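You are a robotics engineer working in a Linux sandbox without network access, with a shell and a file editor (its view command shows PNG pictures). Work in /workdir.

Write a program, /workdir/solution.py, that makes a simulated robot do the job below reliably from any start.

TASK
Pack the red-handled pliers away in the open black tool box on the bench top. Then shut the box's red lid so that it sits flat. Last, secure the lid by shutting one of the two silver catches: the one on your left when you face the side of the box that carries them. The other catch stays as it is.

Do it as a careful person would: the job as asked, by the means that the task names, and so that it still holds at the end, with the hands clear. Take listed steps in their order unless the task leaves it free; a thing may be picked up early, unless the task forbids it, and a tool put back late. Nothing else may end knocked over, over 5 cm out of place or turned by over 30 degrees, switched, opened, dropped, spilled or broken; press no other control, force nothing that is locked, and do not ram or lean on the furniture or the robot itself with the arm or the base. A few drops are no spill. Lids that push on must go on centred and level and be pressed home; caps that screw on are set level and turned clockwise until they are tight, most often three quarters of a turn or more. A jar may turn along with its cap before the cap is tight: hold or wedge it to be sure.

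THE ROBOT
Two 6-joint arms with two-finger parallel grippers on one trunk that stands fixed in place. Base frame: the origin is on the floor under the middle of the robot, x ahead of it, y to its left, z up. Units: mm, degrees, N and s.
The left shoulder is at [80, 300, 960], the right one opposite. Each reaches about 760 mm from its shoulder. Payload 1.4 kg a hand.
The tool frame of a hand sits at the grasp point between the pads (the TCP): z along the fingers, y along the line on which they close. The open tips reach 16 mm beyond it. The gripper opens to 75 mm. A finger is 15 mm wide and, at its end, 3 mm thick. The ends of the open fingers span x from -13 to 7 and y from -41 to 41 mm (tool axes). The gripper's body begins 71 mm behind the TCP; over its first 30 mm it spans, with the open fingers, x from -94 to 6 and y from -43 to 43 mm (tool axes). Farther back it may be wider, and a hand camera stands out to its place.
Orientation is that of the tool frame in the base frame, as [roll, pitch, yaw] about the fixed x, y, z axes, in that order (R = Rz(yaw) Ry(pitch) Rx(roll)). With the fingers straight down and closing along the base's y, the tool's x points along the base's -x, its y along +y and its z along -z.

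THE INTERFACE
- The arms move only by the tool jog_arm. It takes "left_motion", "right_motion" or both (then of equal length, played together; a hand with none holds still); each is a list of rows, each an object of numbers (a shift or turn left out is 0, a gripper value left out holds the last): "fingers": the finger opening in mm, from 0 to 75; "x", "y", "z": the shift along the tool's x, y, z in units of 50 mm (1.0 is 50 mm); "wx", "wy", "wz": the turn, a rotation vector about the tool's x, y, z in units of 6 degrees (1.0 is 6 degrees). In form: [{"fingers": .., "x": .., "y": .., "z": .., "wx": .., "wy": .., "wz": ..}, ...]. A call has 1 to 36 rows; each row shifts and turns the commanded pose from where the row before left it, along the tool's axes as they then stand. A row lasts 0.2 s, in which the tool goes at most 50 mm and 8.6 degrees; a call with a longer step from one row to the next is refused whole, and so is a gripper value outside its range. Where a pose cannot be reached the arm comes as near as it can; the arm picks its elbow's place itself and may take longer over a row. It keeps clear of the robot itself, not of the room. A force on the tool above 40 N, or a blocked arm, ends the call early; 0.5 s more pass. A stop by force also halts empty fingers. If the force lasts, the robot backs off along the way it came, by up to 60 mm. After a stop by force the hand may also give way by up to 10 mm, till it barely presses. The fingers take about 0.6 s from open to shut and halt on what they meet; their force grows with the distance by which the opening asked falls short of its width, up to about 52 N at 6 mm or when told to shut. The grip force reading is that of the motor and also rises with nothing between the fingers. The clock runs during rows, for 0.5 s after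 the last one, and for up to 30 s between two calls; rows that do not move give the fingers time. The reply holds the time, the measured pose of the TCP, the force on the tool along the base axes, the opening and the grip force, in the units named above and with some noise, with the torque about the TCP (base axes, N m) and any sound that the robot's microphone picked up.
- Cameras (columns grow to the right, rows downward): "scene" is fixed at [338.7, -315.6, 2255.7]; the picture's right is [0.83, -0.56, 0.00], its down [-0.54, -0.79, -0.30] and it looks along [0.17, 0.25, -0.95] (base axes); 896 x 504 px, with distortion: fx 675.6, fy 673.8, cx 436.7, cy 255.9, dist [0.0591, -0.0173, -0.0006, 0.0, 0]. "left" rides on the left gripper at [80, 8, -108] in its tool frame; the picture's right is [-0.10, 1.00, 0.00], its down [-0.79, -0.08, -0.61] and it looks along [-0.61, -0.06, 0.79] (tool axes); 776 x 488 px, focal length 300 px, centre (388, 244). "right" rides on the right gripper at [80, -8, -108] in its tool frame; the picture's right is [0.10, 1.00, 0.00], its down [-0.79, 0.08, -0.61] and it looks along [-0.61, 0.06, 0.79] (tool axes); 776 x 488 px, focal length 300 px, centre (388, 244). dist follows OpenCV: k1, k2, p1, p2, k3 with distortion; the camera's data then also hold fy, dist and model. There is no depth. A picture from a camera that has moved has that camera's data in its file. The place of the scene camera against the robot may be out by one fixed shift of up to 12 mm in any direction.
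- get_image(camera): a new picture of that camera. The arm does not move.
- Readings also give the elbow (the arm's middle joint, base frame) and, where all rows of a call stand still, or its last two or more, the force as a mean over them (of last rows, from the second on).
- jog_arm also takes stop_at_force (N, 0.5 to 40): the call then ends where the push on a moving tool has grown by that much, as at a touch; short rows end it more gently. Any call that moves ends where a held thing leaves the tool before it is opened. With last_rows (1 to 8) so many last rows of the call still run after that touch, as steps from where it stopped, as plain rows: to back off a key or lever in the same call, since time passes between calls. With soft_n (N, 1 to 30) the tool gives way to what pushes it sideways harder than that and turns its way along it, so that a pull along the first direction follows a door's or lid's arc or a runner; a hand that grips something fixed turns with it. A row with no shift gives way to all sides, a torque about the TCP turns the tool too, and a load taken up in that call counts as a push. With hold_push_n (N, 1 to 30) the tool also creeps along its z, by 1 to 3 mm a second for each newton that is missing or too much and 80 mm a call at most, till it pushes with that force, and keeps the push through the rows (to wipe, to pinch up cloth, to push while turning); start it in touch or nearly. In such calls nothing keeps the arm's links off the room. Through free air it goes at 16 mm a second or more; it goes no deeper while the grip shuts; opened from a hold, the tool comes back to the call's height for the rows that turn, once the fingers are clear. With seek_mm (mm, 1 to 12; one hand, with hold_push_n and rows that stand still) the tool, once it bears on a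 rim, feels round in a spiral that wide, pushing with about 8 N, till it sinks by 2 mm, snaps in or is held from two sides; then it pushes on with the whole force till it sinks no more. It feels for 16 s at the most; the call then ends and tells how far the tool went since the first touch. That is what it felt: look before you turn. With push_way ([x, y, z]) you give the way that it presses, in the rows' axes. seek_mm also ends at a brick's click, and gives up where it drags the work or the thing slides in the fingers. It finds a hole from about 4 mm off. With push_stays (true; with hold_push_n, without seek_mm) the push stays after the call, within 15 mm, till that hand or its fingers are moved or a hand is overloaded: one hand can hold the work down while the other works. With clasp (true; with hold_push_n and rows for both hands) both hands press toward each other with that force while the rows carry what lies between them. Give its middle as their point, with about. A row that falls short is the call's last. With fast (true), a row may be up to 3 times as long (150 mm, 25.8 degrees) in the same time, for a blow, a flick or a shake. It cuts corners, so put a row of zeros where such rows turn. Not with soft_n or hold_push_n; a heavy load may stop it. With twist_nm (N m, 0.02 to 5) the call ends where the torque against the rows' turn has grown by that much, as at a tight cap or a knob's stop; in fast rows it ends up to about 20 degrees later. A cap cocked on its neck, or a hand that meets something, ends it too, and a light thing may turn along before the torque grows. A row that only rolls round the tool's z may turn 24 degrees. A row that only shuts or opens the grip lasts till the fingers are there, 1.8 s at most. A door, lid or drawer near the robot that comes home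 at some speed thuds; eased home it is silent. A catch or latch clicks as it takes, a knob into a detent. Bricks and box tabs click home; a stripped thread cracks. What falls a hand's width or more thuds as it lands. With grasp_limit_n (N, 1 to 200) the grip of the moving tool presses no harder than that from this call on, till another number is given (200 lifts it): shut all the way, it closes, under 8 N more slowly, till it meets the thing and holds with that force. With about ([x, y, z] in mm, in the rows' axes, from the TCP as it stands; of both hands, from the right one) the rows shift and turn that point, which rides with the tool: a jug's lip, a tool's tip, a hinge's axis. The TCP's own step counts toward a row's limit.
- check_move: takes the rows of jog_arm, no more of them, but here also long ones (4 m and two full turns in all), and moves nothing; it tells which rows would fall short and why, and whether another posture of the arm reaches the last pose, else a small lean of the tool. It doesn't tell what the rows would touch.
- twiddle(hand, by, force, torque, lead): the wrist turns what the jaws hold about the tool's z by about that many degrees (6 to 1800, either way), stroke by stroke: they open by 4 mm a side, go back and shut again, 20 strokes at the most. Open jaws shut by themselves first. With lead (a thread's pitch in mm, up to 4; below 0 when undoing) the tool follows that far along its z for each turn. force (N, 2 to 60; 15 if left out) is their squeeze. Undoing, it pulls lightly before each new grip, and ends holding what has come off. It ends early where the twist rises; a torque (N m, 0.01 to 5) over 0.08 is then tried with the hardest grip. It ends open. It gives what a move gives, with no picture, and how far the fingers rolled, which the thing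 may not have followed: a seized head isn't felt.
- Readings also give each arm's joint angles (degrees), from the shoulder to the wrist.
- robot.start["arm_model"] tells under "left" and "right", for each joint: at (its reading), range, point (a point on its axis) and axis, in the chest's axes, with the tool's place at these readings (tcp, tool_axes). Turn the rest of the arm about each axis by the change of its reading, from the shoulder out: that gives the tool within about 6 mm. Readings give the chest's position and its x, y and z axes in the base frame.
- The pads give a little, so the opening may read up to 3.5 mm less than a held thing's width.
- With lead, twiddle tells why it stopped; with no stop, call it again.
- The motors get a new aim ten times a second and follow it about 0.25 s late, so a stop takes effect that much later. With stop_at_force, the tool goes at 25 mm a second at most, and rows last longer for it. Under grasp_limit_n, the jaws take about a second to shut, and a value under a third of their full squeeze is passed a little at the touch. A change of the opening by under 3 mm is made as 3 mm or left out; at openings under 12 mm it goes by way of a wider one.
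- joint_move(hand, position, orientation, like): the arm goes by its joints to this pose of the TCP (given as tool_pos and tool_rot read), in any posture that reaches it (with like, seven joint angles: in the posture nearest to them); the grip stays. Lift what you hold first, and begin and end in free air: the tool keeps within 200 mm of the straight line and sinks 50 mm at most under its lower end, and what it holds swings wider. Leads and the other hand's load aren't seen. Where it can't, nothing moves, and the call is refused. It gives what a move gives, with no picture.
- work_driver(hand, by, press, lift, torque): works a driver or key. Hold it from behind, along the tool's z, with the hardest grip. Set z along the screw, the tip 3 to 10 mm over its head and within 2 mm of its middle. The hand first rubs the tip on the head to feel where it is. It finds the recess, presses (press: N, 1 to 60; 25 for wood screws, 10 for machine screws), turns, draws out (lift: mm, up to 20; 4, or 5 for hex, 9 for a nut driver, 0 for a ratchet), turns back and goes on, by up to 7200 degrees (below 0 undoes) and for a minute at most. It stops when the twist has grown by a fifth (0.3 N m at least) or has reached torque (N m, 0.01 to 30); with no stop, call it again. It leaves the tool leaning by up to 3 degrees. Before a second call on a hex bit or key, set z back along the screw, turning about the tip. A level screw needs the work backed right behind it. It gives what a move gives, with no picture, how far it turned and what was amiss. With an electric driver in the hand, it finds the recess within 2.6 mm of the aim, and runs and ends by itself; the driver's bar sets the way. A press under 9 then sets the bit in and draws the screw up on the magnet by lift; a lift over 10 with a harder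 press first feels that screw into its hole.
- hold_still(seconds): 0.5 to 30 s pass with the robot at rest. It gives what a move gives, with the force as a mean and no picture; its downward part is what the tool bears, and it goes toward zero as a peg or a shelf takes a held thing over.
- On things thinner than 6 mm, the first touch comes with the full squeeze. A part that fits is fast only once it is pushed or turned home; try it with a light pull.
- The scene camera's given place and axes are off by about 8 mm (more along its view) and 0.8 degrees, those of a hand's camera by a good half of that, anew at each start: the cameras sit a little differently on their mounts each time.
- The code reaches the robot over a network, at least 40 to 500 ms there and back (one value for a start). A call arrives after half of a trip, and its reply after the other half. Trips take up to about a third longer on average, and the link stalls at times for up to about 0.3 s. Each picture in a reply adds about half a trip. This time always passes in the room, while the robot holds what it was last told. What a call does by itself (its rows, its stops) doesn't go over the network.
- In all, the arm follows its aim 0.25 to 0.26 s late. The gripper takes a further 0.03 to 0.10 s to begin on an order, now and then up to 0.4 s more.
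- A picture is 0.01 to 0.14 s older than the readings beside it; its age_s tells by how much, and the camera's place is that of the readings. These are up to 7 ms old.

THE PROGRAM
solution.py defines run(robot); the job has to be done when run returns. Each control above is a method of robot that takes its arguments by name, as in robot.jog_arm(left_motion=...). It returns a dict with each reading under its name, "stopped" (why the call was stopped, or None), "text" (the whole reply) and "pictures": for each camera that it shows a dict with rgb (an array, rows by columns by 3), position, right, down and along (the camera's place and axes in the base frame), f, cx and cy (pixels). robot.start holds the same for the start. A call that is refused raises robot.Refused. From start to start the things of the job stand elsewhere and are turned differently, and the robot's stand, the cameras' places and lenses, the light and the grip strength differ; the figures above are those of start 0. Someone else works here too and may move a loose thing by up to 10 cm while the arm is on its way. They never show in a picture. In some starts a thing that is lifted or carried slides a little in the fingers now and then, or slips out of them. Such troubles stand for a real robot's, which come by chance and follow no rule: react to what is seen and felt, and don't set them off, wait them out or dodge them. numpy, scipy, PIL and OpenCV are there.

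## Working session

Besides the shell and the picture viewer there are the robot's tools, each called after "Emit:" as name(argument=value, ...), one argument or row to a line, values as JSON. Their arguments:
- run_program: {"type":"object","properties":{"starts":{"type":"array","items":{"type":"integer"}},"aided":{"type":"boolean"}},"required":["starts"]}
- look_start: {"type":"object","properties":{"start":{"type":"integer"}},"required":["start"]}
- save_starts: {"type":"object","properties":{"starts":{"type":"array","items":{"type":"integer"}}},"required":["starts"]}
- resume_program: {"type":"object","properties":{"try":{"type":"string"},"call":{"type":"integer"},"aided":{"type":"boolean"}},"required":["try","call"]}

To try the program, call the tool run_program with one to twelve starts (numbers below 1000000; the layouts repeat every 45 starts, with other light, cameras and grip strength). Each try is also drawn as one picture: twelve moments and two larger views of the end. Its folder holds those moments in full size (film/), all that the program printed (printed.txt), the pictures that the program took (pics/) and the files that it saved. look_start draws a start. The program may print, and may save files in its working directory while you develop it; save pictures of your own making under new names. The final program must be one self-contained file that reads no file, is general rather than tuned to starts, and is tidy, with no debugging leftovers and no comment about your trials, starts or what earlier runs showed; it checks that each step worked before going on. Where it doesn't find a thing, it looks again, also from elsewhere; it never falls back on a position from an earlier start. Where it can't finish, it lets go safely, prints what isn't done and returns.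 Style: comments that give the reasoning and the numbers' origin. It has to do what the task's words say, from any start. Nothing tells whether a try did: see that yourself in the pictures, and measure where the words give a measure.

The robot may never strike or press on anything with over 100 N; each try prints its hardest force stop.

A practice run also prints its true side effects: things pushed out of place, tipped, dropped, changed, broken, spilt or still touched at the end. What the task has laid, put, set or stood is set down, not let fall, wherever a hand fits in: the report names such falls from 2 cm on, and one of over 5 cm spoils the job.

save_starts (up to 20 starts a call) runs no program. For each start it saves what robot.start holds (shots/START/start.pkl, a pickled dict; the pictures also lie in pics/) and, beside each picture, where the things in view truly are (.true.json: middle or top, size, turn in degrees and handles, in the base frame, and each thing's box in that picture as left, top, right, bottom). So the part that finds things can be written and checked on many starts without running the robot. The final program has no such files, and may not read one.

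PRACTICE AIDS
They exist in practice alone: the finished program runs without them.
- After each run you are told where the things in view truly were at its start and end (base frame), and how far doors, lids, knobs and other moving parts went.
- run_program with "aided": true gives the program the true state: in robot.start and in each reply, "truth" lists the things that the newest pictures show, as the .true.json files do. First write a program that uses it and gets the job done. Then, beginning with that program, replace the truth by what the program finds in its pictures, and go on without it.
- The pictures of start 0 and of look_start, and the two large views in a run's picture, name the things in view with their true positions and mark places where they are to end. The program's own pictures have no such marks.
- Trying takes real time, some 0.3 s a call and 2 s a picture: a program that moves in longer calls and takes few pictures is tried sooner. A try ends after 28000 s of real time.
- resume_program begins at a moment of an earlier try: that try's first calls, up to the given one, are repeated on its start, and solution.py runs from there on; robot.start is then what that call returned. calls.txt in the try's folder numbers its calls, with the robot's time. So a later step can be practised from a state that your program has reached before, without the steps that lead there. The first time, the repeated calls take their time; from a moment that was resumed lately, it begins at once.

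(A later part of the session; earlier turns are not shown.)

```bash
cd /workdir && ls && wc -l src/*.py && cat build.sh && cat dev/hooks.py
```

```text
build.sh
dev
old
pics
pl.sh
runs
sh2.sh
shots
show.sh
solution.py
src
start0
summ.py
summ2.py
  286 src/1_geom.py
  251 src/2_vision.py
  225 src/3_rig.py
  147 src/4_sight.py
  140 src/5_moves.py
  347 src/6_pliers.py
  202 src/7_lid.py
   52 src/8_run.py
 1650 total
#!/bin/bash
# ./build.sh -> final solution.py ; ./build.sh dev [script] [state.pkl] -> with dev hooks
cd /workdir
cat src/*.py > solution.py
if [ "$1" = dev ]; then cat dev/hooks.py $2 >> solution.py; fi
if [ -n "$3" ]; then echo "_STATE='$(base64 -w0 $3)'" >> solution.py; fi
python3 -m py_compile solution.py && rm -rf __pycache__ && wc -l solution.py


# ======== DEV ONLY
import threading as _th,os as _os,pickle as _pk,time as _time
_t=_th.Timer(1500,lambda:(print('WATCHDOG',flush=True),_os._exit(3)));_t.daemon=True;_t.start()
np.set_printoptions(precision=1,suppress=True,linewidth=220)
def dbg(*a):
    with open('dbg.txt','a') as f: print(*a,file=f)
def _extra(l): return [x for x in l['text'].split('\n') if x and not x.startswith(('stops so far','clock','left_','right_','chest','left joints','right joints','stopped'))]
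class _Count:
    def __init__(s,r): s._r=r;s.start=r.start;s.n=0;s.truth=r.start.get('truth');s.np=0
    def __getattr__(s,k):
        f=getattr(s._r,k)
        if k=='Refused': return f
        def g(**kw):
            s.n+=1;r=f(**kw)
            if 'truth' in r and r['truth']: s.truth=r['truth']
            return r
        return g
_ri=Rig.__init__
def _init(s,robot): _ri(s,_Count(robot))
Rig.__init__=_init
_jog=Rig.jog
def jog(s,mo,**o):
    ok=_jog(s,mo,**o);l=s.reading
    if not ok or _extra(l): dbg(f"   #{s.robot.n} {list(mo)} STOP/TEXT",l['stopped'],_extra(l))
    return ok
Rig.jog=jog
_fol=Rig.follow
def follow(s,hand,path,pace=30,push=(0,0,0),**o):
    ok=_fol(s,hand,path,pace,push,**o);l=s.reading;T=tool_pose(hand,path[-1])
    dbg(f"   #{s.robot.n} t={l['clock']:.0f} {hand[0]} to",T[:3,3],'err',s.tool(hand)[:3,3]-T[:3,3],'dq',s.angles(hand)-path[-1],'F',l[hand+'_wrist_force'],'w',l[hand+'_width'],'' if not np.any(push) else ('push',np.round(np.reshape(push,(-1,3))[-1]).tolist()))
    return ok
Rig.follow=follow
_gr=Rig.grip
def grip(s,hand,*a,**o):
    w=_gr(s,hand,*a,**o);dbg(f"   #{s.robot.n} grip {hand}",a,o,'->',w,s.reading[hand+'_grip_force']);return w
Rig.grip=grip
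def _overlay(view,match):
    im=(255*(np.clip(view.rgb[...,::-1],0,255)/255.)**.75).astype(np.uint8);hid=view.hidden>0;im[hid]=im[hid]*.8+(40,0,0)
    if match is not None:
        P,o,k=match.visible()
        if len(P):
            P=match.bend(match.d,P);u=view.pixels(carry(match.place(match.d),P));n=unit(view.pixels(carry(match.place(match.d),P+o))-u);off,st=match.edges(u,n,k,2)
            for a,b,c in zip(u,off,st): cv2.circle(im,tuple((a*16).astype(int).tolist()),20,(0,255,0) if abs(b)<1.6 and c>.15 else (255,0,255) if c>.15 else (0,255,255),-1,cv2.LINE_AA,4)
    return im
_ms=[]
_ob=Belief.observe
def observe(s,*a,**k):
    m,b=_ob(s,*a,**k);_ms.append((m,b));return m,b
Belief.observe=observe
def _taken(s):
    t=[m for m,b in _ms if b is s.belief];return t[0] if t else (max([m for m,b in _ms],key=lambda m:m.found) if _ms else None)
_lk=Sight.look
def look(s,camera,*a,**k):
    _ms.clear();T0=s.tool(camera) if camera in SIDE else np.eye(4);B0=s.box
    v=_lk(s,camera,*a,**k);m=_taken(s);T1=s.tool(camera) if camera in SIDE else np.eye(4)
    dbg(f" #{s.robot.n} look {camera}",v.has_box,m and (int(m.found),m.seen,m.d),'tries',len(_ms),'box',s.belief.x[BOX],'tcp-in-box moved',(inverse(s.box)@T1)[:3,3]-(inverse(B0)@T0)[:3,3],s.belief.x[OFFSETS[camera]] if camera in SIDE else '')
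    cv2.imwrite(f'v{s.robot.n:03d}_{camera}.jpg',_overlay(v,m));return v
Sight.look=look
_fp=Sight.find_pliers
def find_pliers(s,view,*a,**k):
    _ms.clear();ok=_fp(s,view,*a,**k);m=_taken(s)
    dbg(f" #{s.robot.n} pliers",ok,m and (int(m.found),m.seen),'tries',len(_ms),s.belief.x[PLIERS],round(s.spread),[(t['centre'],t['yaw']) for t in (s.robot.truth or []) if t['name']=='pliers'])
    cv2.imwrite(f'v{s.robot.n:03d}_pliers.jpg',_overlay(view,m));return ok
Sight.find_pliers=find_pliers
_lm=Rig.learn_mount
def learn_mount(s,hand,views):
    _ms.clear();ok=_lm(s,hand,views);m=_taken(s);dbg(' mount',hand,ok,int(m.found),m.seen,s.belief.x[MOUNT[hand]]);return ok
Rig.learn_mount=learn_mount
def snap(s,*cams):
    for c in cams:
        r=s.robot.get_image(camera=c);cv2.imwrite(f'v{s.robot.n:03d}_snap_{c}.jpg',r['pictures'][c]['rgb'][...,::-1])
    dbg(f' #{s.robot.n} truth',*[f"{t['name'][-5:]}={t['now']}" if 'now' in t else f"{t['name'][-6:]}@{[round(v) for v in t['centre']]}/{t.get('yaw')}/{t.get('tilt')}" for t in (s.robot.truth or []) if 'centre' in t and 'right' not in t['name'] and ('box' in t['name'] or 'pliers' in t['name'])])
_st=Rig.settle
def settle(s,hand,tool,*a):
    n=s.robot.n;_st(s,hand,tool,*a);dbg(f'   #{s.robot.n} settle {s.robot.n-n}x err',s.tool(hand)[:3,3]-tool[:3,3])
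Rig.settle=settle
def keep(s,**extra):
    d={k:v for k,v in s.__dict__.items() if k not in('robot','belief')};d['reading']={k:v for k,v in s.reading.items() if k!='pictures'}
    _pk.dump((d,s.belief.x,s.belief.covariance,extra),open(f'state_{s.robot.n}.pkl','wb'));dbg('  KEPT',s.robot.n)
def resume(cls,robot):
    import base64
    d,x,c,extra=_pk.loads(base64.b64decode(_STATE));s=cls.__new__(cls);s.__dict__.update(d);s.belief=Belief(x,c);s.robot=_Count(robot);return s,extra

_fl=Sight.fit_lid
def fit_lid(s,camera):
    _ms.clear();ok=_fl(s,camera);dbg(f' #{s.robot.n} fit_lid',ok,s.lid,[(int(m.found),m.seen) for m,b in _ms],s.belief.x[BOX]);m=_taken(s);cv2.imwrite(f'v{s.robot.n:03d}_lid.jpg',_overlay(m.view,m));return ok
Sight.fit_lid=fit_lid
def _wrap(name):
    f=globals()[name]
    def g(arms,*a,**k):
        if name in('pick_up','nudge','hand_over','lay_down','take_lid'): keep(arms)
        dbg('==',name,f'#{arms.robot.n}',*[x if np.ndim(x)<2 else '' for x in (a if name!='nudge' else a[0])]);r=f(arms,*a,**k)
        if arms.robot.truth: snap(arms,'scene')
        return r
    globals()[name]=g
for _n in ('take_lid','lower_lid','raise_catch','press_catch','shut_catch','hold_box','nudge','pick_up','hand_over','lay_down'):
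    if _n in globals(): _wrap(_n)

_sq=Rig.squeeze
def squeeze(s,forces):
    ok=_sq(s,forces);dbg(f'   #{s.robot.n} squeeze',*[(h,round(float(length(f))),carry(inverse(s.box)@s.tool(h),[(0,0,16)])[0]) for h,f in forces.items()]);return ok
Rig.squeeze=squeeze

_sl=see_load
def see_load(arms):
    _ms.clear();L=arms.load['right'];_sl(arms);m=_ms[-1][0];dbg(f' #{arms.robot.n} see_load',m.good,int(m.found),m.seen,'moved',difference(L,arms.load['right']),'pliers at',(arms.tool('right')@arms.load['right'])[:3,3])
    cv2.imwrite(f'v{arms.robot.n:03d}_load.jpg',_overlay(m.view,m))
    if arms.robot.truth: snap(arms,'scene')
see_load.__name__='see_load'
for _n in ('plan_lay',):
    def _w(f=globals()[_n],n=_n):
        def g(*a):
            r=f(*a)
            import inspect
            if 'rate_lays' not in [x.function for x in inspect.stack()[:4]]: dbg('  ',n,a[1],round(float(r[1]),1))
            return r
        return g
    globals()[_n]=_w()

_at=attempt
def attempt(arms,step,*more):
    t=_at(arms,step,*more)
    if t: dbg('TROUBLE',step.__name__,t);print('trouble:',t)
    return t
_fa=Rig.fix_aim
def fix_aim(s,hand): _fa(s,hand);dbg(f'   #{s.robot.n} fix_aim',hand,not s.astray[hand])
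Rig.fix_aim=fix_aim
STEPS=[(globals()[f.__name__] if f.__name__!='g' else f,n) for f,n in STEPS]
```

```bash
cd /workdir && cat src/1_geom.py src/2_vision.py
```

```text
import contextlib
import itertools

import cv2
import numpy as np
from scipy import ndimage
from scipy.spatial.transform import Rotation


class Trouble(Exception):
    """A step cannot be finished; the text says what is wrong."""


# ---------------------------------------------------------------- geometry
# Poses are 4 x 4 matrices in mm, angles are degrees. All of these helpers take
# stacks of values, so that a planner can judge thousands of poses at once.

def shift(x=0.0, y=0.0, z=0.0):
    xyz = np.stack(np.broadcast_arrays(x, y, z), -1)
    pose = np.tile(np.eye(4), xyz.shape[:-1] + (1, 1))
    pose[..., :3, 3] = xyz
    return pose


def turn(axis, degrees):
    angle = np.radians(degrees)
    j, k = {'x': (1, 2), 'y': (2, 0), 'z': (0, 1)}[axis]
    pose = np.tile(np.eye(4), np.shape(angle) + (1, 1))
    pose[..., j, j] = pose[..., k, k] = np.cos(angle)
    pose[..., k, j], pose[..., j, k] = np.sin(angle), -np.sin(angle)
    return pose


def displacement(d):
    """The pose for six numbers: a shift and a rotation vector."""
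    d = np.asarray(d, float)
    pose = shift(d[..., 0], d[..., 1], d[..., 2])
    rotation = Rotation.from_rotvec(d[..., 3:].reshape(-1, 3), degrees=True)
    pose[..., :3, :3] = rotation.as_matrix().reshape(d.shape[:-1] + (3, 3))
    return pose


def difference(a, b):
    """The displacement that leads from pose a to pose b, in a's axes."""
    step = inverse(a) @ b
    return np.concatenate([step[..., :3, 3], Rotation.from_matrix(step[..., :3, :3]).as_rotvec(degrees=True)], -1)


def inverse(pose):
    return np.linalg.inv(pose)


def carry(pose, points):
    """Points (n x 3) of a frame, as seen from outside that frame."""
    return np.asarray(points) @ np.swapaxes(pose[..., :3, :3], -1, -2) + pose[..., None, :3, 3]


def length(v):
    return np.linalg.norm(v, axis=-1)


def unit(v):
    return v / (length(v)[..., None] + 1e-9)


def least(*values):
    return np.min(np.broadcast_arrays(*values), axis=0)


def slopes(function, x, step=0.05):
    """Numerical derivatives of a function, one for each entry of x, in the last axis."""
    base = function(x)
    return np.stack([(function(x + e) - base) / step for e in np.eye(len(x)) * step], -1)


def maximise(score, low, high, count=250, rounds=10):
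    """Search a box of parameters: sample it, then resample ever closer round the best."""
    rng = np.random.default_rng(0)
    low, high = np.array(low, float), np.array(high, float)
    x = np.vstack([(low + high) / 2, rng.uniform(low, high, (count * 5, len(low)))])
    value = np.concatenate([score(part) for part in np.array_split(x, 5)])
    for i in range(rounds):
        best = np.argsort(-value)[:16]
        spread = 0.12 * 0.7 ** i * (high - low) * rng.normal(size=(count, len(low)))
        new = np.clip(x[rng.choice(best, count)] + spread, low, high)
        x, value = np.vstack([x[best], new]), np.concatenate([value[best], score(new)])
    return x[value.argmax()], value.max()


# ---------------------------------------------------------------- the arms
# Link lengths and joint ranges are those of robot.start["arm_model"], without
# its idle third entry. The left arm is the mirror image of the right one.

SIDE = {'left': 1, 'right': -1}
OTHER = {'left': 'right', 'right': 'left'}
JOINT_LOW = np.array([-148, -88, 2, -88, 2, -118.0])
JOINT_HIGH = np.array([173, 118, 175, 88, 178, 118.0])
UPPER_ARM, FOREARM, FOREARM_ANGLE = 264.0, np.hypot(245, 60), np.degrees(np.arctan2(60, 245))
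WRIST_TO_TCP = shift(44, 0, 166.3)
STIFFNESS = np.array([80, 80, 80, 10, 10, 10.0])    # N m/rad, from the joints' give under a known push
OPEN = 75.0
DOWN = turn('y', 180)                               # fingers down, camera toward the robot
TIP, TIP_RADIUS = shift(z=11), 5.0                  # the shut fingers' end, taken as a ball


def links(hand, q):
    """The frames of the forearm's end, the wrist and the tool for joint angles q."""
    q, s = np.moveaxis(np.asarray(q, float), -1, 0), -SIDE[hand]
    forearm = (shift(60, 300 * SIDE[hand], 960) @ turn('z', s * q[0]) @ shift(x=20) @ turn('y', q[1])
               @ shift(z=UPPER_ARM) @ turn('y', q[2] - 90) @ shift(245, 0, 60))
    wrist = forearm @ turn('y', q[3] + 90) @ shift(z=74)
    return forearm, wrist, wrist @ turn('x', s * (q[4] - 90)) @ turn('z', s * q[5]) @ WRIST_TO_TCP


def tool_pose(hand, q):
    return links(hand, q)[2]


def joints(hand, tool):
    """Joint angles for a tool pose, and the room left to the arm's limits (about mm; below 0: none)."""
    s = -SIDE[hand]
    wrist = shift(-60, -300 * SIDE[hand], -960) @ tool @ inverse(WRIST_TO_TCP)
    heading = np.degrees(np.arctan2(wrist[..., 1, 3], wrist[..., 0, 3]))
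    wrist = turn('z', -heading) @ wrist
    pitch = np.arctan2(wrist[..., 0, 2], wrist[..., 2, 2])
    rest = turn('y', -np.degrees(pitch)) @ wrist
    ahead, up = wrist[..., 0, 3] - 20 - 74 * np.sin(pitch), wrist[..., 2, 3] - 74 * np.cos(pitch)
    span = np.hypot(ahead, up)
    bend = np.arccos(np.clip((span ** 2 - UPPER_ARM ** 2 - FOREARM ** 2) / (2 * UPPER_ARM * FOREARM), -1, 1))
    q2 = np.degrees(np.arctan2(ahead, up) - np.arctan2(FOREARM * np.sin(bend), UPPER_ARM + FOREARM * np.cos(bend)))
    q3 = np.degrees(bend) + FOREARM_ANGLE
    q4 = (np.degrees(pitch) - q2 - q3 + 180) % 360 - 180
    q5 = 90 + s * np.degrees(np.arctan2(-rest[..., 1, 2], rest[..., 2, 2]))
    q6 = s * np.degrees(np.arctan2(-rest[..., 0, 1], rest[..., 0, 0]))
    q = np.stack([s * heading, q2, q3, q4, q5, q6], -1)
    # The last 5 mm of stretch already leave the elbow 16 degrees of bend.
    return q, least(4 * (UPPER_ARM + FOREARM - span), joint_room(q))


def joint_room(q):
    """A degree counts as 3 mm; 3 degrees are kept for the joints' unknown offsets."""
    return 3 * (np.minimum(q - JOINT_LOW, JOINT_HIGH - q).min(-1) - 3)


def give(hand, q, force):
    """How far beyond q the soft joints must be aimed for the TCP to push with this force."""
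    here, there = tool_pose(hand, q)[..., None, :3, 3], tool_pose(hand, np.asarray(q)[..., None, :] + 0.05 * np.eye(6))[..., :3, 3]
    return np.degrees((there - here) @ force / (1000 * np.radians(0.05)) / STIFFNESS)


def hand_parts(hand, opening):
    """The hand as convex groups of balls (x, y, z, radius), from its data sheet and its side views."""
    sections = [(13, -6, 4, 4), (0, -10, 4, 6), (-15, -22, 3, 9), (-30, -40, 1, 13), (-45, -60, -2, 18), (-60, -76, -6, 24)]
    fingers = [[(x, side * (opening + thick) / 2, z, thick / 2)
                for z, back, front, thick in sections for x in np.linspace(back, front, 2 if z > -20 else 3)]
               for side in (-1, 1)]
    rail = [(x, y, -80, 14) for x in (-80, -44, -8) for y in (-36, 0, 36)]
    motors = [(-44, 0, z, 32) for z in (-112, -145, -178)] + [(-82, 0, -100, 16)]
    camera = [(86, 8 * SIDE[hand], -116, 18)] + [(x, 6 * SIDE[hand], -115, 7) for x in (10, 35, 58)]
    return [np.array(part, float) for part in fingers + [rail, motors, camera]]


WRIST_BALLS = np.array([(-58, 0, 0, 34), (-80, 0, 0, 34), (0, 0, -74, 42), (-40, 0, -45, 28)], float)
FOREARM_BALLS = np.array([(-x, 0, 0, 36) for x in (50, 100, 150, 200, 250)], float)
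# Which of an arm's balls count, where part of the hand is meant to touch something.
BEYOND_TIPS, BEYOND_FINGERS = np.r_[6:15, 21:56], np.r_[30:56]


def arm_parts(hand, q, opening):
    """The arm as convex groups of balls in the base frame: (centres, radii) for each group."""
    forearm, wrist, tool = links(hand, q)
    groups = [(tool, part) for part in hand_parts(hand, opening)] + [(wrist, WRIST_BALLS), (forearm, FOREARM_BALLS)]
    return [(carry(frame, part[:, :3]), part[:, 3]) for frame, part in groups]


def arm_balls(hand, q, opening, load=None):
    """All balls of an arm, and after them those of the pliers if it holds them in the pose load."""
    centres, radii = zip(*arm_parts(hand, q, opening), *([] if load is None else [pliers_balls(tool_pose(hand, q) @ load)]))
    return np.concatenate(centres, -2), np.concatenate(radii)


# ---------------------------------------------------------------- the things
# Sizes were measured in calibrated pictures. The box's frame has its origin on the
# bench under its middle, x along the box away from the robot and y toward the hinge.

BENCH, BENCH_EDGE = 859.0, 530.0                    # its top, and the farthest that its front edge lies
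BOX_FLOOR, RIM, LID_TOP = 3.0, 123.0, 178.0
HINGE, LID_OPEN = (106.0, RIM), 105.0
# The catches are on the -y side. Facing that side one looks along +y, with -x on one's left.
LEFT_CATCH, RIGHT_CATCH, CATCH_OPEN = -112.0, 112.0, 90.0


def lid_frame(angle):
    """Carries points of the shut lid to where they are at this opening angle."""
    return shift(0, *HINGE) @ turn('x', -angle) @ inverse(shift(0, *HINGE))


def catch_frame(x, angle):
    """Origin on the pivot; the plate runs 70 mm along z, with its outer face at y = -15."""
    return shift(x, -108, 91) @ turn('x', angle)


# The pliers' frame has x toward the head, y across the handles, and its origin at their middle.
PLIERS_HEIGHT, PIVOT = 8.0, 46.0                    # of that origin, when they lie flat; the rivet's x
PLIERS_WEIGHT = np.array([0, 0, 2.0])               # N, going by the arm's sag
PLIERS_BALLS = np.array([(x, side * y, 0, 7) for side in (-1, 1) for x, y in
                         ((-80, 20), (-58, 21), (-36, 20), (-14, 19), (8, 15), (34, 6), (56, 5), (79, 1))], float)


def spread_out(points, spread):
    """Where points of the shut pliers are when the handles stand open by this angle."""
    x, y = points[:, 0] - PIVOT, points[:, 1]
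    angle = np.radians(np.asarray(spread)[..., None] / 2) * np.sign(x * y)
    return np.stack([PIVOT + x * np.cos(angle) - y * np.sin(angle), x * np.sin(angle) + y * np.cos(angle), points[:, 2] + 0 * angle], -1)


def pliers_balls(pose, spread=0.0):
    return carry(pose, spread_out(PLIERS_BALLS[:, :3], spread)), PLIERS_BALLS[:, 3]


def pliers_width(x, spread=0.0):
    return np.interp(x, [-86, -40, -10, 12, 32, 70, 86], [53, 54, 50, 44, 24, 24, 13]) + np.abs(x - PIVOT) * np.radians(spread)


# ---------------------------------------------------------------- clearance
# An obstacle is a block: (frame, low corner, high corner).

def block_distance(points, frame, low, high):
    low, high = np.array(low, np.float32), np.array(high, np.float32)
    local = carry(inverse(frame).astype(np.float32), points)
    x, y, z = (np.abs(local[..., i] - (low[i] + high[i]) / 2) - (high[i] - low[i]) / 2 for i in range(3))
    outside = np.sqrt(np.maximum(x, 0) ** 2 + np.maximum(y, 0) ** 2 + np.maximum(z, 0) ** 2)
    return outside + np.minimum(np.maximum(np.maximum(x, y), z), 0)


def clearance(balls, blocks, which=slice(None)):
    centres, radii = balls[0][..., which, :].astype(np.float32), balls[1][which]
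    return least(*[(block_distance(centres, *block) - radii).min(-1) for block in blocks])


def gap(balls, others):
    a, b = balls[0].astype(np.float32), others[0].astype(np.float32)
    square = (a * a).sum(-1)[..., None] + (b * b).sum(-1)[..., None, :] - 2 * a @ np.swapaxes(b, -1, -2)
    return (np.sqrt(np.maximum(square, 0)) - (balls[1][:, None] + others[1]).astype(np.float32)).min((-1, -2))


def bench_block(layer=0):
    return [(np.eye(4), (470, -1200, 700), (1300, 1200, BENCH + layer))]


def room_blocks(box):
    """The robot's trunk and mast, and room kept free for what else stands on the bench."""
    base = np.eye(4)
    return [(base, (-150, -450, 0), (150, 450, 890)), (base, (-150, -60, 0), (40, 60, 2000)),
            (base, (870, -1200, BENCH), (1300, 1200, 1120)), (base, (380, 590, BENCH), (900, 1200, 1010)),
            (base, (470, -1200, BENCH), (900, -680, 1120)), (box, (-260, 104, 0), (400, 600, 62))]


def body_blocks(box):
    return [(box, (-200, -104, 0), (-196, 104, RIM)), (box, (196, -104, 0), (200, 104, RIM)),
            (box, (-200, -104, 0), (200, -100, RIM)), (box, (-200, 100, 0), (200, 104, RIM))]


def solid_box(box):
    return [(box, (-200, -104, 0), (200, 104, RIM))]


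def lid_block(box, angle):
    return [(box @ lid_frame(angle), (-200, -104, RIM), (200, 104, LID_TOP))]


def lid_fittings(box, angle):
    """The carry bar, and the keepers and lip on the lid's free edge."""
    frame = box @ lid_frame(angle)
    return [(frame, (-76, -8, LID_TOP), (76, 8, 220)), (frame, (-132, -120, RIM), (132, -104, RIM + 16))]


def catch_block(box, x, angle=CATCH_OPEN):
    return [(box @ catch_frame(x, angle), (-18, -15, 0), (18, 1, 70))]


def arm_blocks(hand, q):
    forearm, wrist, tool = links(hand, q)
    return [(tool, (-30, -45, -30), (8, 45, 16)), (tool, (-94, -62, -100), (8, 62, -30)),
            (tool, (-76, -32, -210), (-12, 32, -100)), (tool, (0, -26, -134), (104, 26, -98)),
            (wrist, (-114, -40, -116), (42, 40, 34)), (forearm, (-290, -40, -60), (40, 40, 40))]


# ---------------------------------------------------------------- pictures

DARK, RED, GREY = 0, 1, 2


def given_pose(picture):
    pose = shift(*picture['position'])
    axes = np.column_stack([picture['right'], picture['down'], picture['along']])
    pose[:3, :3] = Rotation.from_matrix(axes).as_matrix()
    return pose


class View:
    """A picture, with maps of its darkness, redness and greyness and of where the robot hides things."""

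    def __init__(self, picture):
        self.given = given_pose(picture)
        self.pose = self.given
        self.focal = np.array([picture['f'], picture.get('fy', picture['f'])], float)
        self.centre = np.array([picture['cx'], picture['cy']], float)
        self.distortion = np.array(picture.get('dist', np.zeros(5)), float)
        self.rgb = cv2.GaussianBlur(np.asarray(picture['rgb'], np.float32), (0, 0), 0.7)
        red, green, blue = np.moveaxis(self.rgb, -1, 0)
        # The maps are ratios, so the exposure drops out. The wooden bench stays under
        # a redness of about 0.12; the lid and the handles lie near 0.4.
        redness = np.clip(((red - green) / (red + green + 15) - 0.12) / 0.3, 0, 1)
        self.maps = np.stack([-np.log(red + 15), redness, 2 * (blue - red) / (blue + red + 15)])
        self.hidden = np.zeros(red.shape, np.uint8)

    def pixels(self, points):
        """Pixels of points that are given in the camera's frame."""
        k1, k2, p1, p2, k3 = self.distortion
        x, y = np.moveaxis(np.clip(points[..., :2] / np.maximum(points[..., 2:], 5), -3, 3), -1, 0)
        r2 = np.minimum(x * x + y * y, 2)
        gain = 1 + k1 * r2 + k2 * r2 ** 2 + k3 * r2 ** 3
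        bent = [x * gain + 2 * p1 * x * y + p2 * (r2 + 2 * x * x), y * gain + 2 * p2 * x * y + p1 * (r2 + 2 * y * y)]
        return np.stack(bent, -1) * self.focal + self.centre

    def project(self, points):
        return self.pixels(carry(inverse(self.pose), points))

    def on_level(self, pixels, height):
        """Where the rays of these pixels meet a level plane."""
        matrix = np.array([[self.focal[0], 0, self.centre[0]], [0, self.focal[1], self.centre[1]], [0, 0, 1]])
        flat = cv2.undistortPoints(np.asarray(pixels, float).reshape(-1, 1, 2), matrix, self.distortion)[:, 0]
        rays = np.c_[flat, np.ones(len(flat))] @ self.pose[:3, :3].T
        return self.pose[:3, 3] + rays * (height - self.pose[2, 3]) / np.minimum(rays[:, 2:], -1e-3)

    def hide(self, points, margin):
        """Mark the convex hull of these points, and so many pixels round it, as hidden."""
        local = carry(inverse(self.pose), points)
        local = local[local[:, 2] > 15]
        if len(local) > 2:
            hull = cv2.convexHull(self.pixels(local).astype(np.int32))
            cv2.fillConvexPoly(self.hidden, hull, 1)
            cv2.polylines(self.hidden, [hull], True, 1, 2 * margin)

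    def hide_balls(self, centres, radii, margin):
        spokes = np.vstack([np.eye(3), -np.eye(3), 0.58 * corners((-1, -1, -1), (1, 1, 1))])
        self.hide((centres[:, None] + radii[:, None, None] * spokes).reshape(-1, 3), margin)

    def shows(self, pixels):
        rows, columns = self.hidden.shape
        inside = ((pixels > 3) & (pixels < (columns - 4, rows - 4))).all(-1)
        column, row = np.moveaxis(np.where(inside[..., None], pixels, 0).astype(int), -1, 0)
        return inside & (self.hidden[row, column] == 0)


def corners(low, high):
    return np.array([(x, y, z) for x in (low[0], high[0]) for y in (low[1], high[1]) for z in (low[2], high[2])], float)


def sample(maps, kind, pixels):
    where = [np.broadcast_to(kind, pixels.shape[:-1]), pixels[..., 1], pixels[..., 0]]
    return ndimage.map_coordinates(maps, where, order=1, mode='nearest')


def behind(eye, points, frame, low, high):
    """Which points a block hides from the eye."""
    eye, points = carry(inverse(frame), eye[None]), carry(inverse(frame), points)
    ray = points - eye + 1e-9
    a, b = (np.array(low) - eye) / ray, (np.array(high) - eye) / ray
    return np.maximum(np.minimum(a, b).max(-1), 0) < np.minimum(np.maximum(a, b).min(-1), 1)


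def shell_edges(bottom, top, wider=0.0):
    """Points on the edges of the box's rounded 400 x 208 shell: (place, direction, two face normals)."""
    radius, up = 14, np.array([0, 0, 1.0])
    angles = np.radians(np.concatenate([90 * k + np.linspace(0, 90, 5) for k in range(4)]))
    ring = np.repeat([(1, 1, 0), (-1, 1, 0), (-1, -1, 0), (1, -1, 0)], 5, 0) * (199 - radius, 103.5 + wider - radius, 0)
    ring = ring + radius * np.c_[np.cos(angles), np.sin(angles), 0 * angles] + (0, wider, 0)
    sides = unit(np.cross(np.roll(ring, -1, 0) - ring, up))
    edges = []
    for i, (a, b) in enumerate(zip(ring, np.roll(ring, -1, 0))):
        for start, end, face in ((a + bottom * up, b + bottom * up, -up), (a + top * up, b + top * up, up),
                                 (a + bottom * up, a + top * up, sides[i - 1])):
            count = int(round(length(end - start) / 10))
            edges += [(start + (end - start) * (k + 0.5) / count, unit(end - start), sides[i], face) for k in range(count)]
    return np.array(edges)


BODY_EDGES, LID_EDGES = shell_edges(1.3, RIM - 0.8), shell_edges(RIM, LID_TOP - 0.3, 1.2)
LID_EDGES = LID_EDGES[(np.abs(LID_EDGES[:, 0] - (0, -104, RIM)) > (140, 2, 2)).any(1)]     # keepers and a lip break that edge


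def box_outline(eye, lid_angle):
    """The outlines of the dark body and the red lid, as seen from a point of the box's frame.

    An outline is (points, unit vectors that lead out of it, the map in which it shows)."""
    body = (np.eye(4), (-198, -102, 2), (198, 102, RIM - 2))
    lid = (lid_frame(lid_angle), (-198, -102, RIM + 2), (198, 102, LID_TOP - 2))
    parts = []
    for edges, frame, screen, kind in ((BODY_EDGES, body[0], lid, DARK), (LID_EDGES, lid[0], body, RED)):
        points = carry(frame, edges[:, 0])
        along, face_a, face_b = np.moveaxis(edges[:, 1:] @ frame[:3, :3].T, 1, 0)
        sight = eye - points
        keep = ((face_a * sight).sum(1) * (face_b * sight).sum(1) < 0) & ~behind(eye, points, *screen)
        keep &= length(points[:, 1:] - HINGE) > 14      # there the two parts run into each other
        if kind == DARK:        # against the lid the body is no darker in every light
            keep &= ~behind(eye, eye + 3 * (points - eye), *screen)
        out = unit(np.cross(along, sight))
        out *= np.sign((out * (face_a + face_b)).sum(1))[:, None]
        parts.append((points[keep], out[keep], np.full(keep.sum(), kind)))
    return [np.concatenate(column) for column in zip(*parts)]


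def pliers_outline(eye):
    """The outline of the pliers' two red handles and grey head, as seen from a point of their frame."""
    x = np.linspace(-80, 10, 16)
    y, radius = np.interp(x, [-80, -45, -10, 10], [20.3, 20.7, 18.3, 14.7]), np.interp(x, [-80, 0, 10], [6.3, 7, 7.7])
    points, outs = [], []
    for side in (-1, 1):
        axis = np.c_[x, side * y, 0 * x]
        sight = unit(eye - axis)
        across = unit(np.cross(np.gradient(axis, axis=0), sight))
        lengthwise = np.cross(sight, across)
        for k, out in [(slice(None), across), (slice(None), -across),
                       ([0] * 3, unit(-lengthwise[0] + np.outer([-0.5, 0, 0.5], across[0]))),
                       ([-1] * 3, 0.7 * unit(lengthwise[-1] + np.outer([-0.5, 0, 0.5], across[-1])))]:
            points.append(axis[k] + out * radius[k, None])
            outs.append(unit(out))
    kinds = np.r_[np.full(sum(map(len, points)), RED), np.full(16, GREY)]
    x = np.linspace(50, 82, 8)
    for side in (-1, 1):                # the jaws' flanks mirror the bench, so only their face shows grey
        points.append(np.c_[x, side * np.interp(x, [68, 86], [12, 6]), np.full(8, 5.5 * np.sign(eye[2]))])
        outs.append(np.tile((0, side, 0), (8, 1)))
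    return np.vstack(points), np.vstack(outs), kinds


def fingers_outline(opening):
    """The outline of the fingers as their own camera sees it, in the tool's frame."""
    profile = np.array([(-46.2, 0, -45), (-15.6, 0, 3.7), (-3.9, 0, 16), (6, 0, 16), (6, 3, 16), (6, 7.2, -9.9), (6.3, 21.6, -45)])
    pieces = [(a + (b - a) * (k + 0.5) / count, b - a)
              for a, b, count in zip(profile, profile[1:], (10, 4, 3, 3, 8, 8)) for k in range(count)]

    def outline(eye):
        points, outs = [], []
        for side in (-1, 1):
            place, along = np.moveaxis((np.array(pieces) + [(0, opening / 2, 0), (0, 0, 0)]) * (1, side, 1), 1, 0)
            points.append(place)
            outs.append(side * unit(np.cross(eye - place, along)))
        return np.vstack(points), np.vstack(outs), np.full(2 * len(pieces), DARK)

    return outline


class Match:
    """An outline fitted to a picture.

    place(d) gives the thing's pose in the camera's frame for so many parameters d, each
    expected to be 0 give or take 1; bend(d, points) gives its shape. The result is d, what the edges
    alone tell about it (information), and how many of the outline's visible points found an edge."""

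    def __init__(self, view, outline, place, bend, count, width, screens):
        self.view, self.outline, self.place, self.bend, self.screens = view, outline, place, bend, screens
        self.d = np.zeros(count)
        self.information, self.found, self.share, self.seen = np.zeros((count, count)), 0, 0.0, 0
        if self.search(width):
            self.refine()

    def visible(self):
        pose = self.place(self.d)
        points, out, kind = self.outline(inverse(pose)[:3, 3])
        local = carry(pose, self.bend(self.d, points))
        keep = (local[:, 2] > 30) & self.view.shows(self.view.pixels(local))
        for block in self.screens:
            keep &= ~behind(self.view.pose[:3, 3], carry(self.view.pose, local), *block)
        return points[keep], out[keep], kind[keep]

    def search(self, width):
        """Coarse: the most contrast between so many mm inside the outline and as far outside."""
        points, out, kind = self.visible()
        if len(points) < 12:
            return False
        scale = self.view.focal[0] / np.median(carry(self.place(self.d), points)[:, 2])

        def best(width, centre, extent):
            maps = np.stack([cv2.GaussianBlur(m, (0, 0), np.clip(0.6 * width * scale, 1, 9)) for m in self.view.maps])

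            def contrast(d):
                poses, bent = self.place(d), self.bend(d, points)
                inner, outer = (self.view.pixels(carry(poses, bent + s * width * out)) for s in (-1, 1))
                step = np.clip(sample(maps, kind, inner) - sample(maps, kind, outer), -0.3, 0.6)
                return (step * np.where(kind == RED, 1.5, 1)).sum(-1) - 0.3 * (d * d).sum(-1)

            return maximise(contrast, centre - extent, centre + extent, 200, 8)

        # A wide band finds the outline from farther off, but other things can mislead it.
        tries = best(width, self.d, 2.5), best(width, best(2.5 * width, self.d, 3)[0], 0.8)
        self.d = max(tries, key=lambda found: found[1])[0]
        return True

    def refine(self):
        """Fine: robust least squares on the strongest edge across each point of the outline."""
        for span in (9, 6, 4, 3, 3, 2):
            points, out, kind = self.visible()
            if len(points) < 12:
                return

            def at(d, aside=0):
                return self.view.pixels(carry(self.place(d), self.bend(d, points) + aside))

            pixels = at(self.d)
            normal = unit(at(self.d, out) - pixels)
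            offset, strength = self.edges(pixels, normal, kind, span)
            slope = slopes(lambda d: (at(d) * normal).sum(-1), self.d, 0.01)
            step = 0 * self.d
            for _ in range(6):      # neighbouring points err alike, so each counts as 2 pixels uncertain
                weight = (strength > 0.15) / (1 + ((offset - slope @ step) * 3 / span) ** 2) ** 2 / 4
                self.information = slope.T @ (slope * weight[:, None])
                step = np.linalg.solve(self.information + np.eye(len(step)), slope.T @ (weight * offset) - self.d)
            self.d = self.d + step
        hits = (strength > 0.15) & (np.abs(offset) < 1.6)
        self.found, self.seen, self.share = hits.sum(), len(hits), hits.mean()

    def edges(self, pixels, normal, kind, span):
        offsets = np.arange(-span - 1, span + 1.1, 0.5)
        values = sample(self.view.maps, kind[:, None], pixels[:, None] + offsets[:, None] * normal[:, None])
        drop, offsets = values[:, :-4] - values[:, 4:], offsets[2:-2]
        i = np.clip((drop * (1 - 0.4 * (offsets / span) ** 2)).argmax(1), 1, len(offsets) - 2)
        a, b, c = (drop[np.arange(len(i)), i + k] for k in (-1, 0, 1))
        return offsets[i] + 0.5 * np.clip((c - a) / (2 * np.maximum(2 * b - a - c, 1e-6)), -1, 1), b


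def red_patches(view):
    """The pixels of each visible red patch, the largest first."""
    count, labels, stats, _ = cv2.connectedComponentsWithStats(((view.maps[RED] > 0.5) & (view.hidden == 0)).astype(np.uint8))
    order = 1 + np.argsort(-stats[1:, cv2.CC_STAT_AREA])
    return [np.argwhere(labels == k)[:, ::-1] for k in order[:12] if stats[k, cv2.CC_STAT_AREA] >= 25]
```

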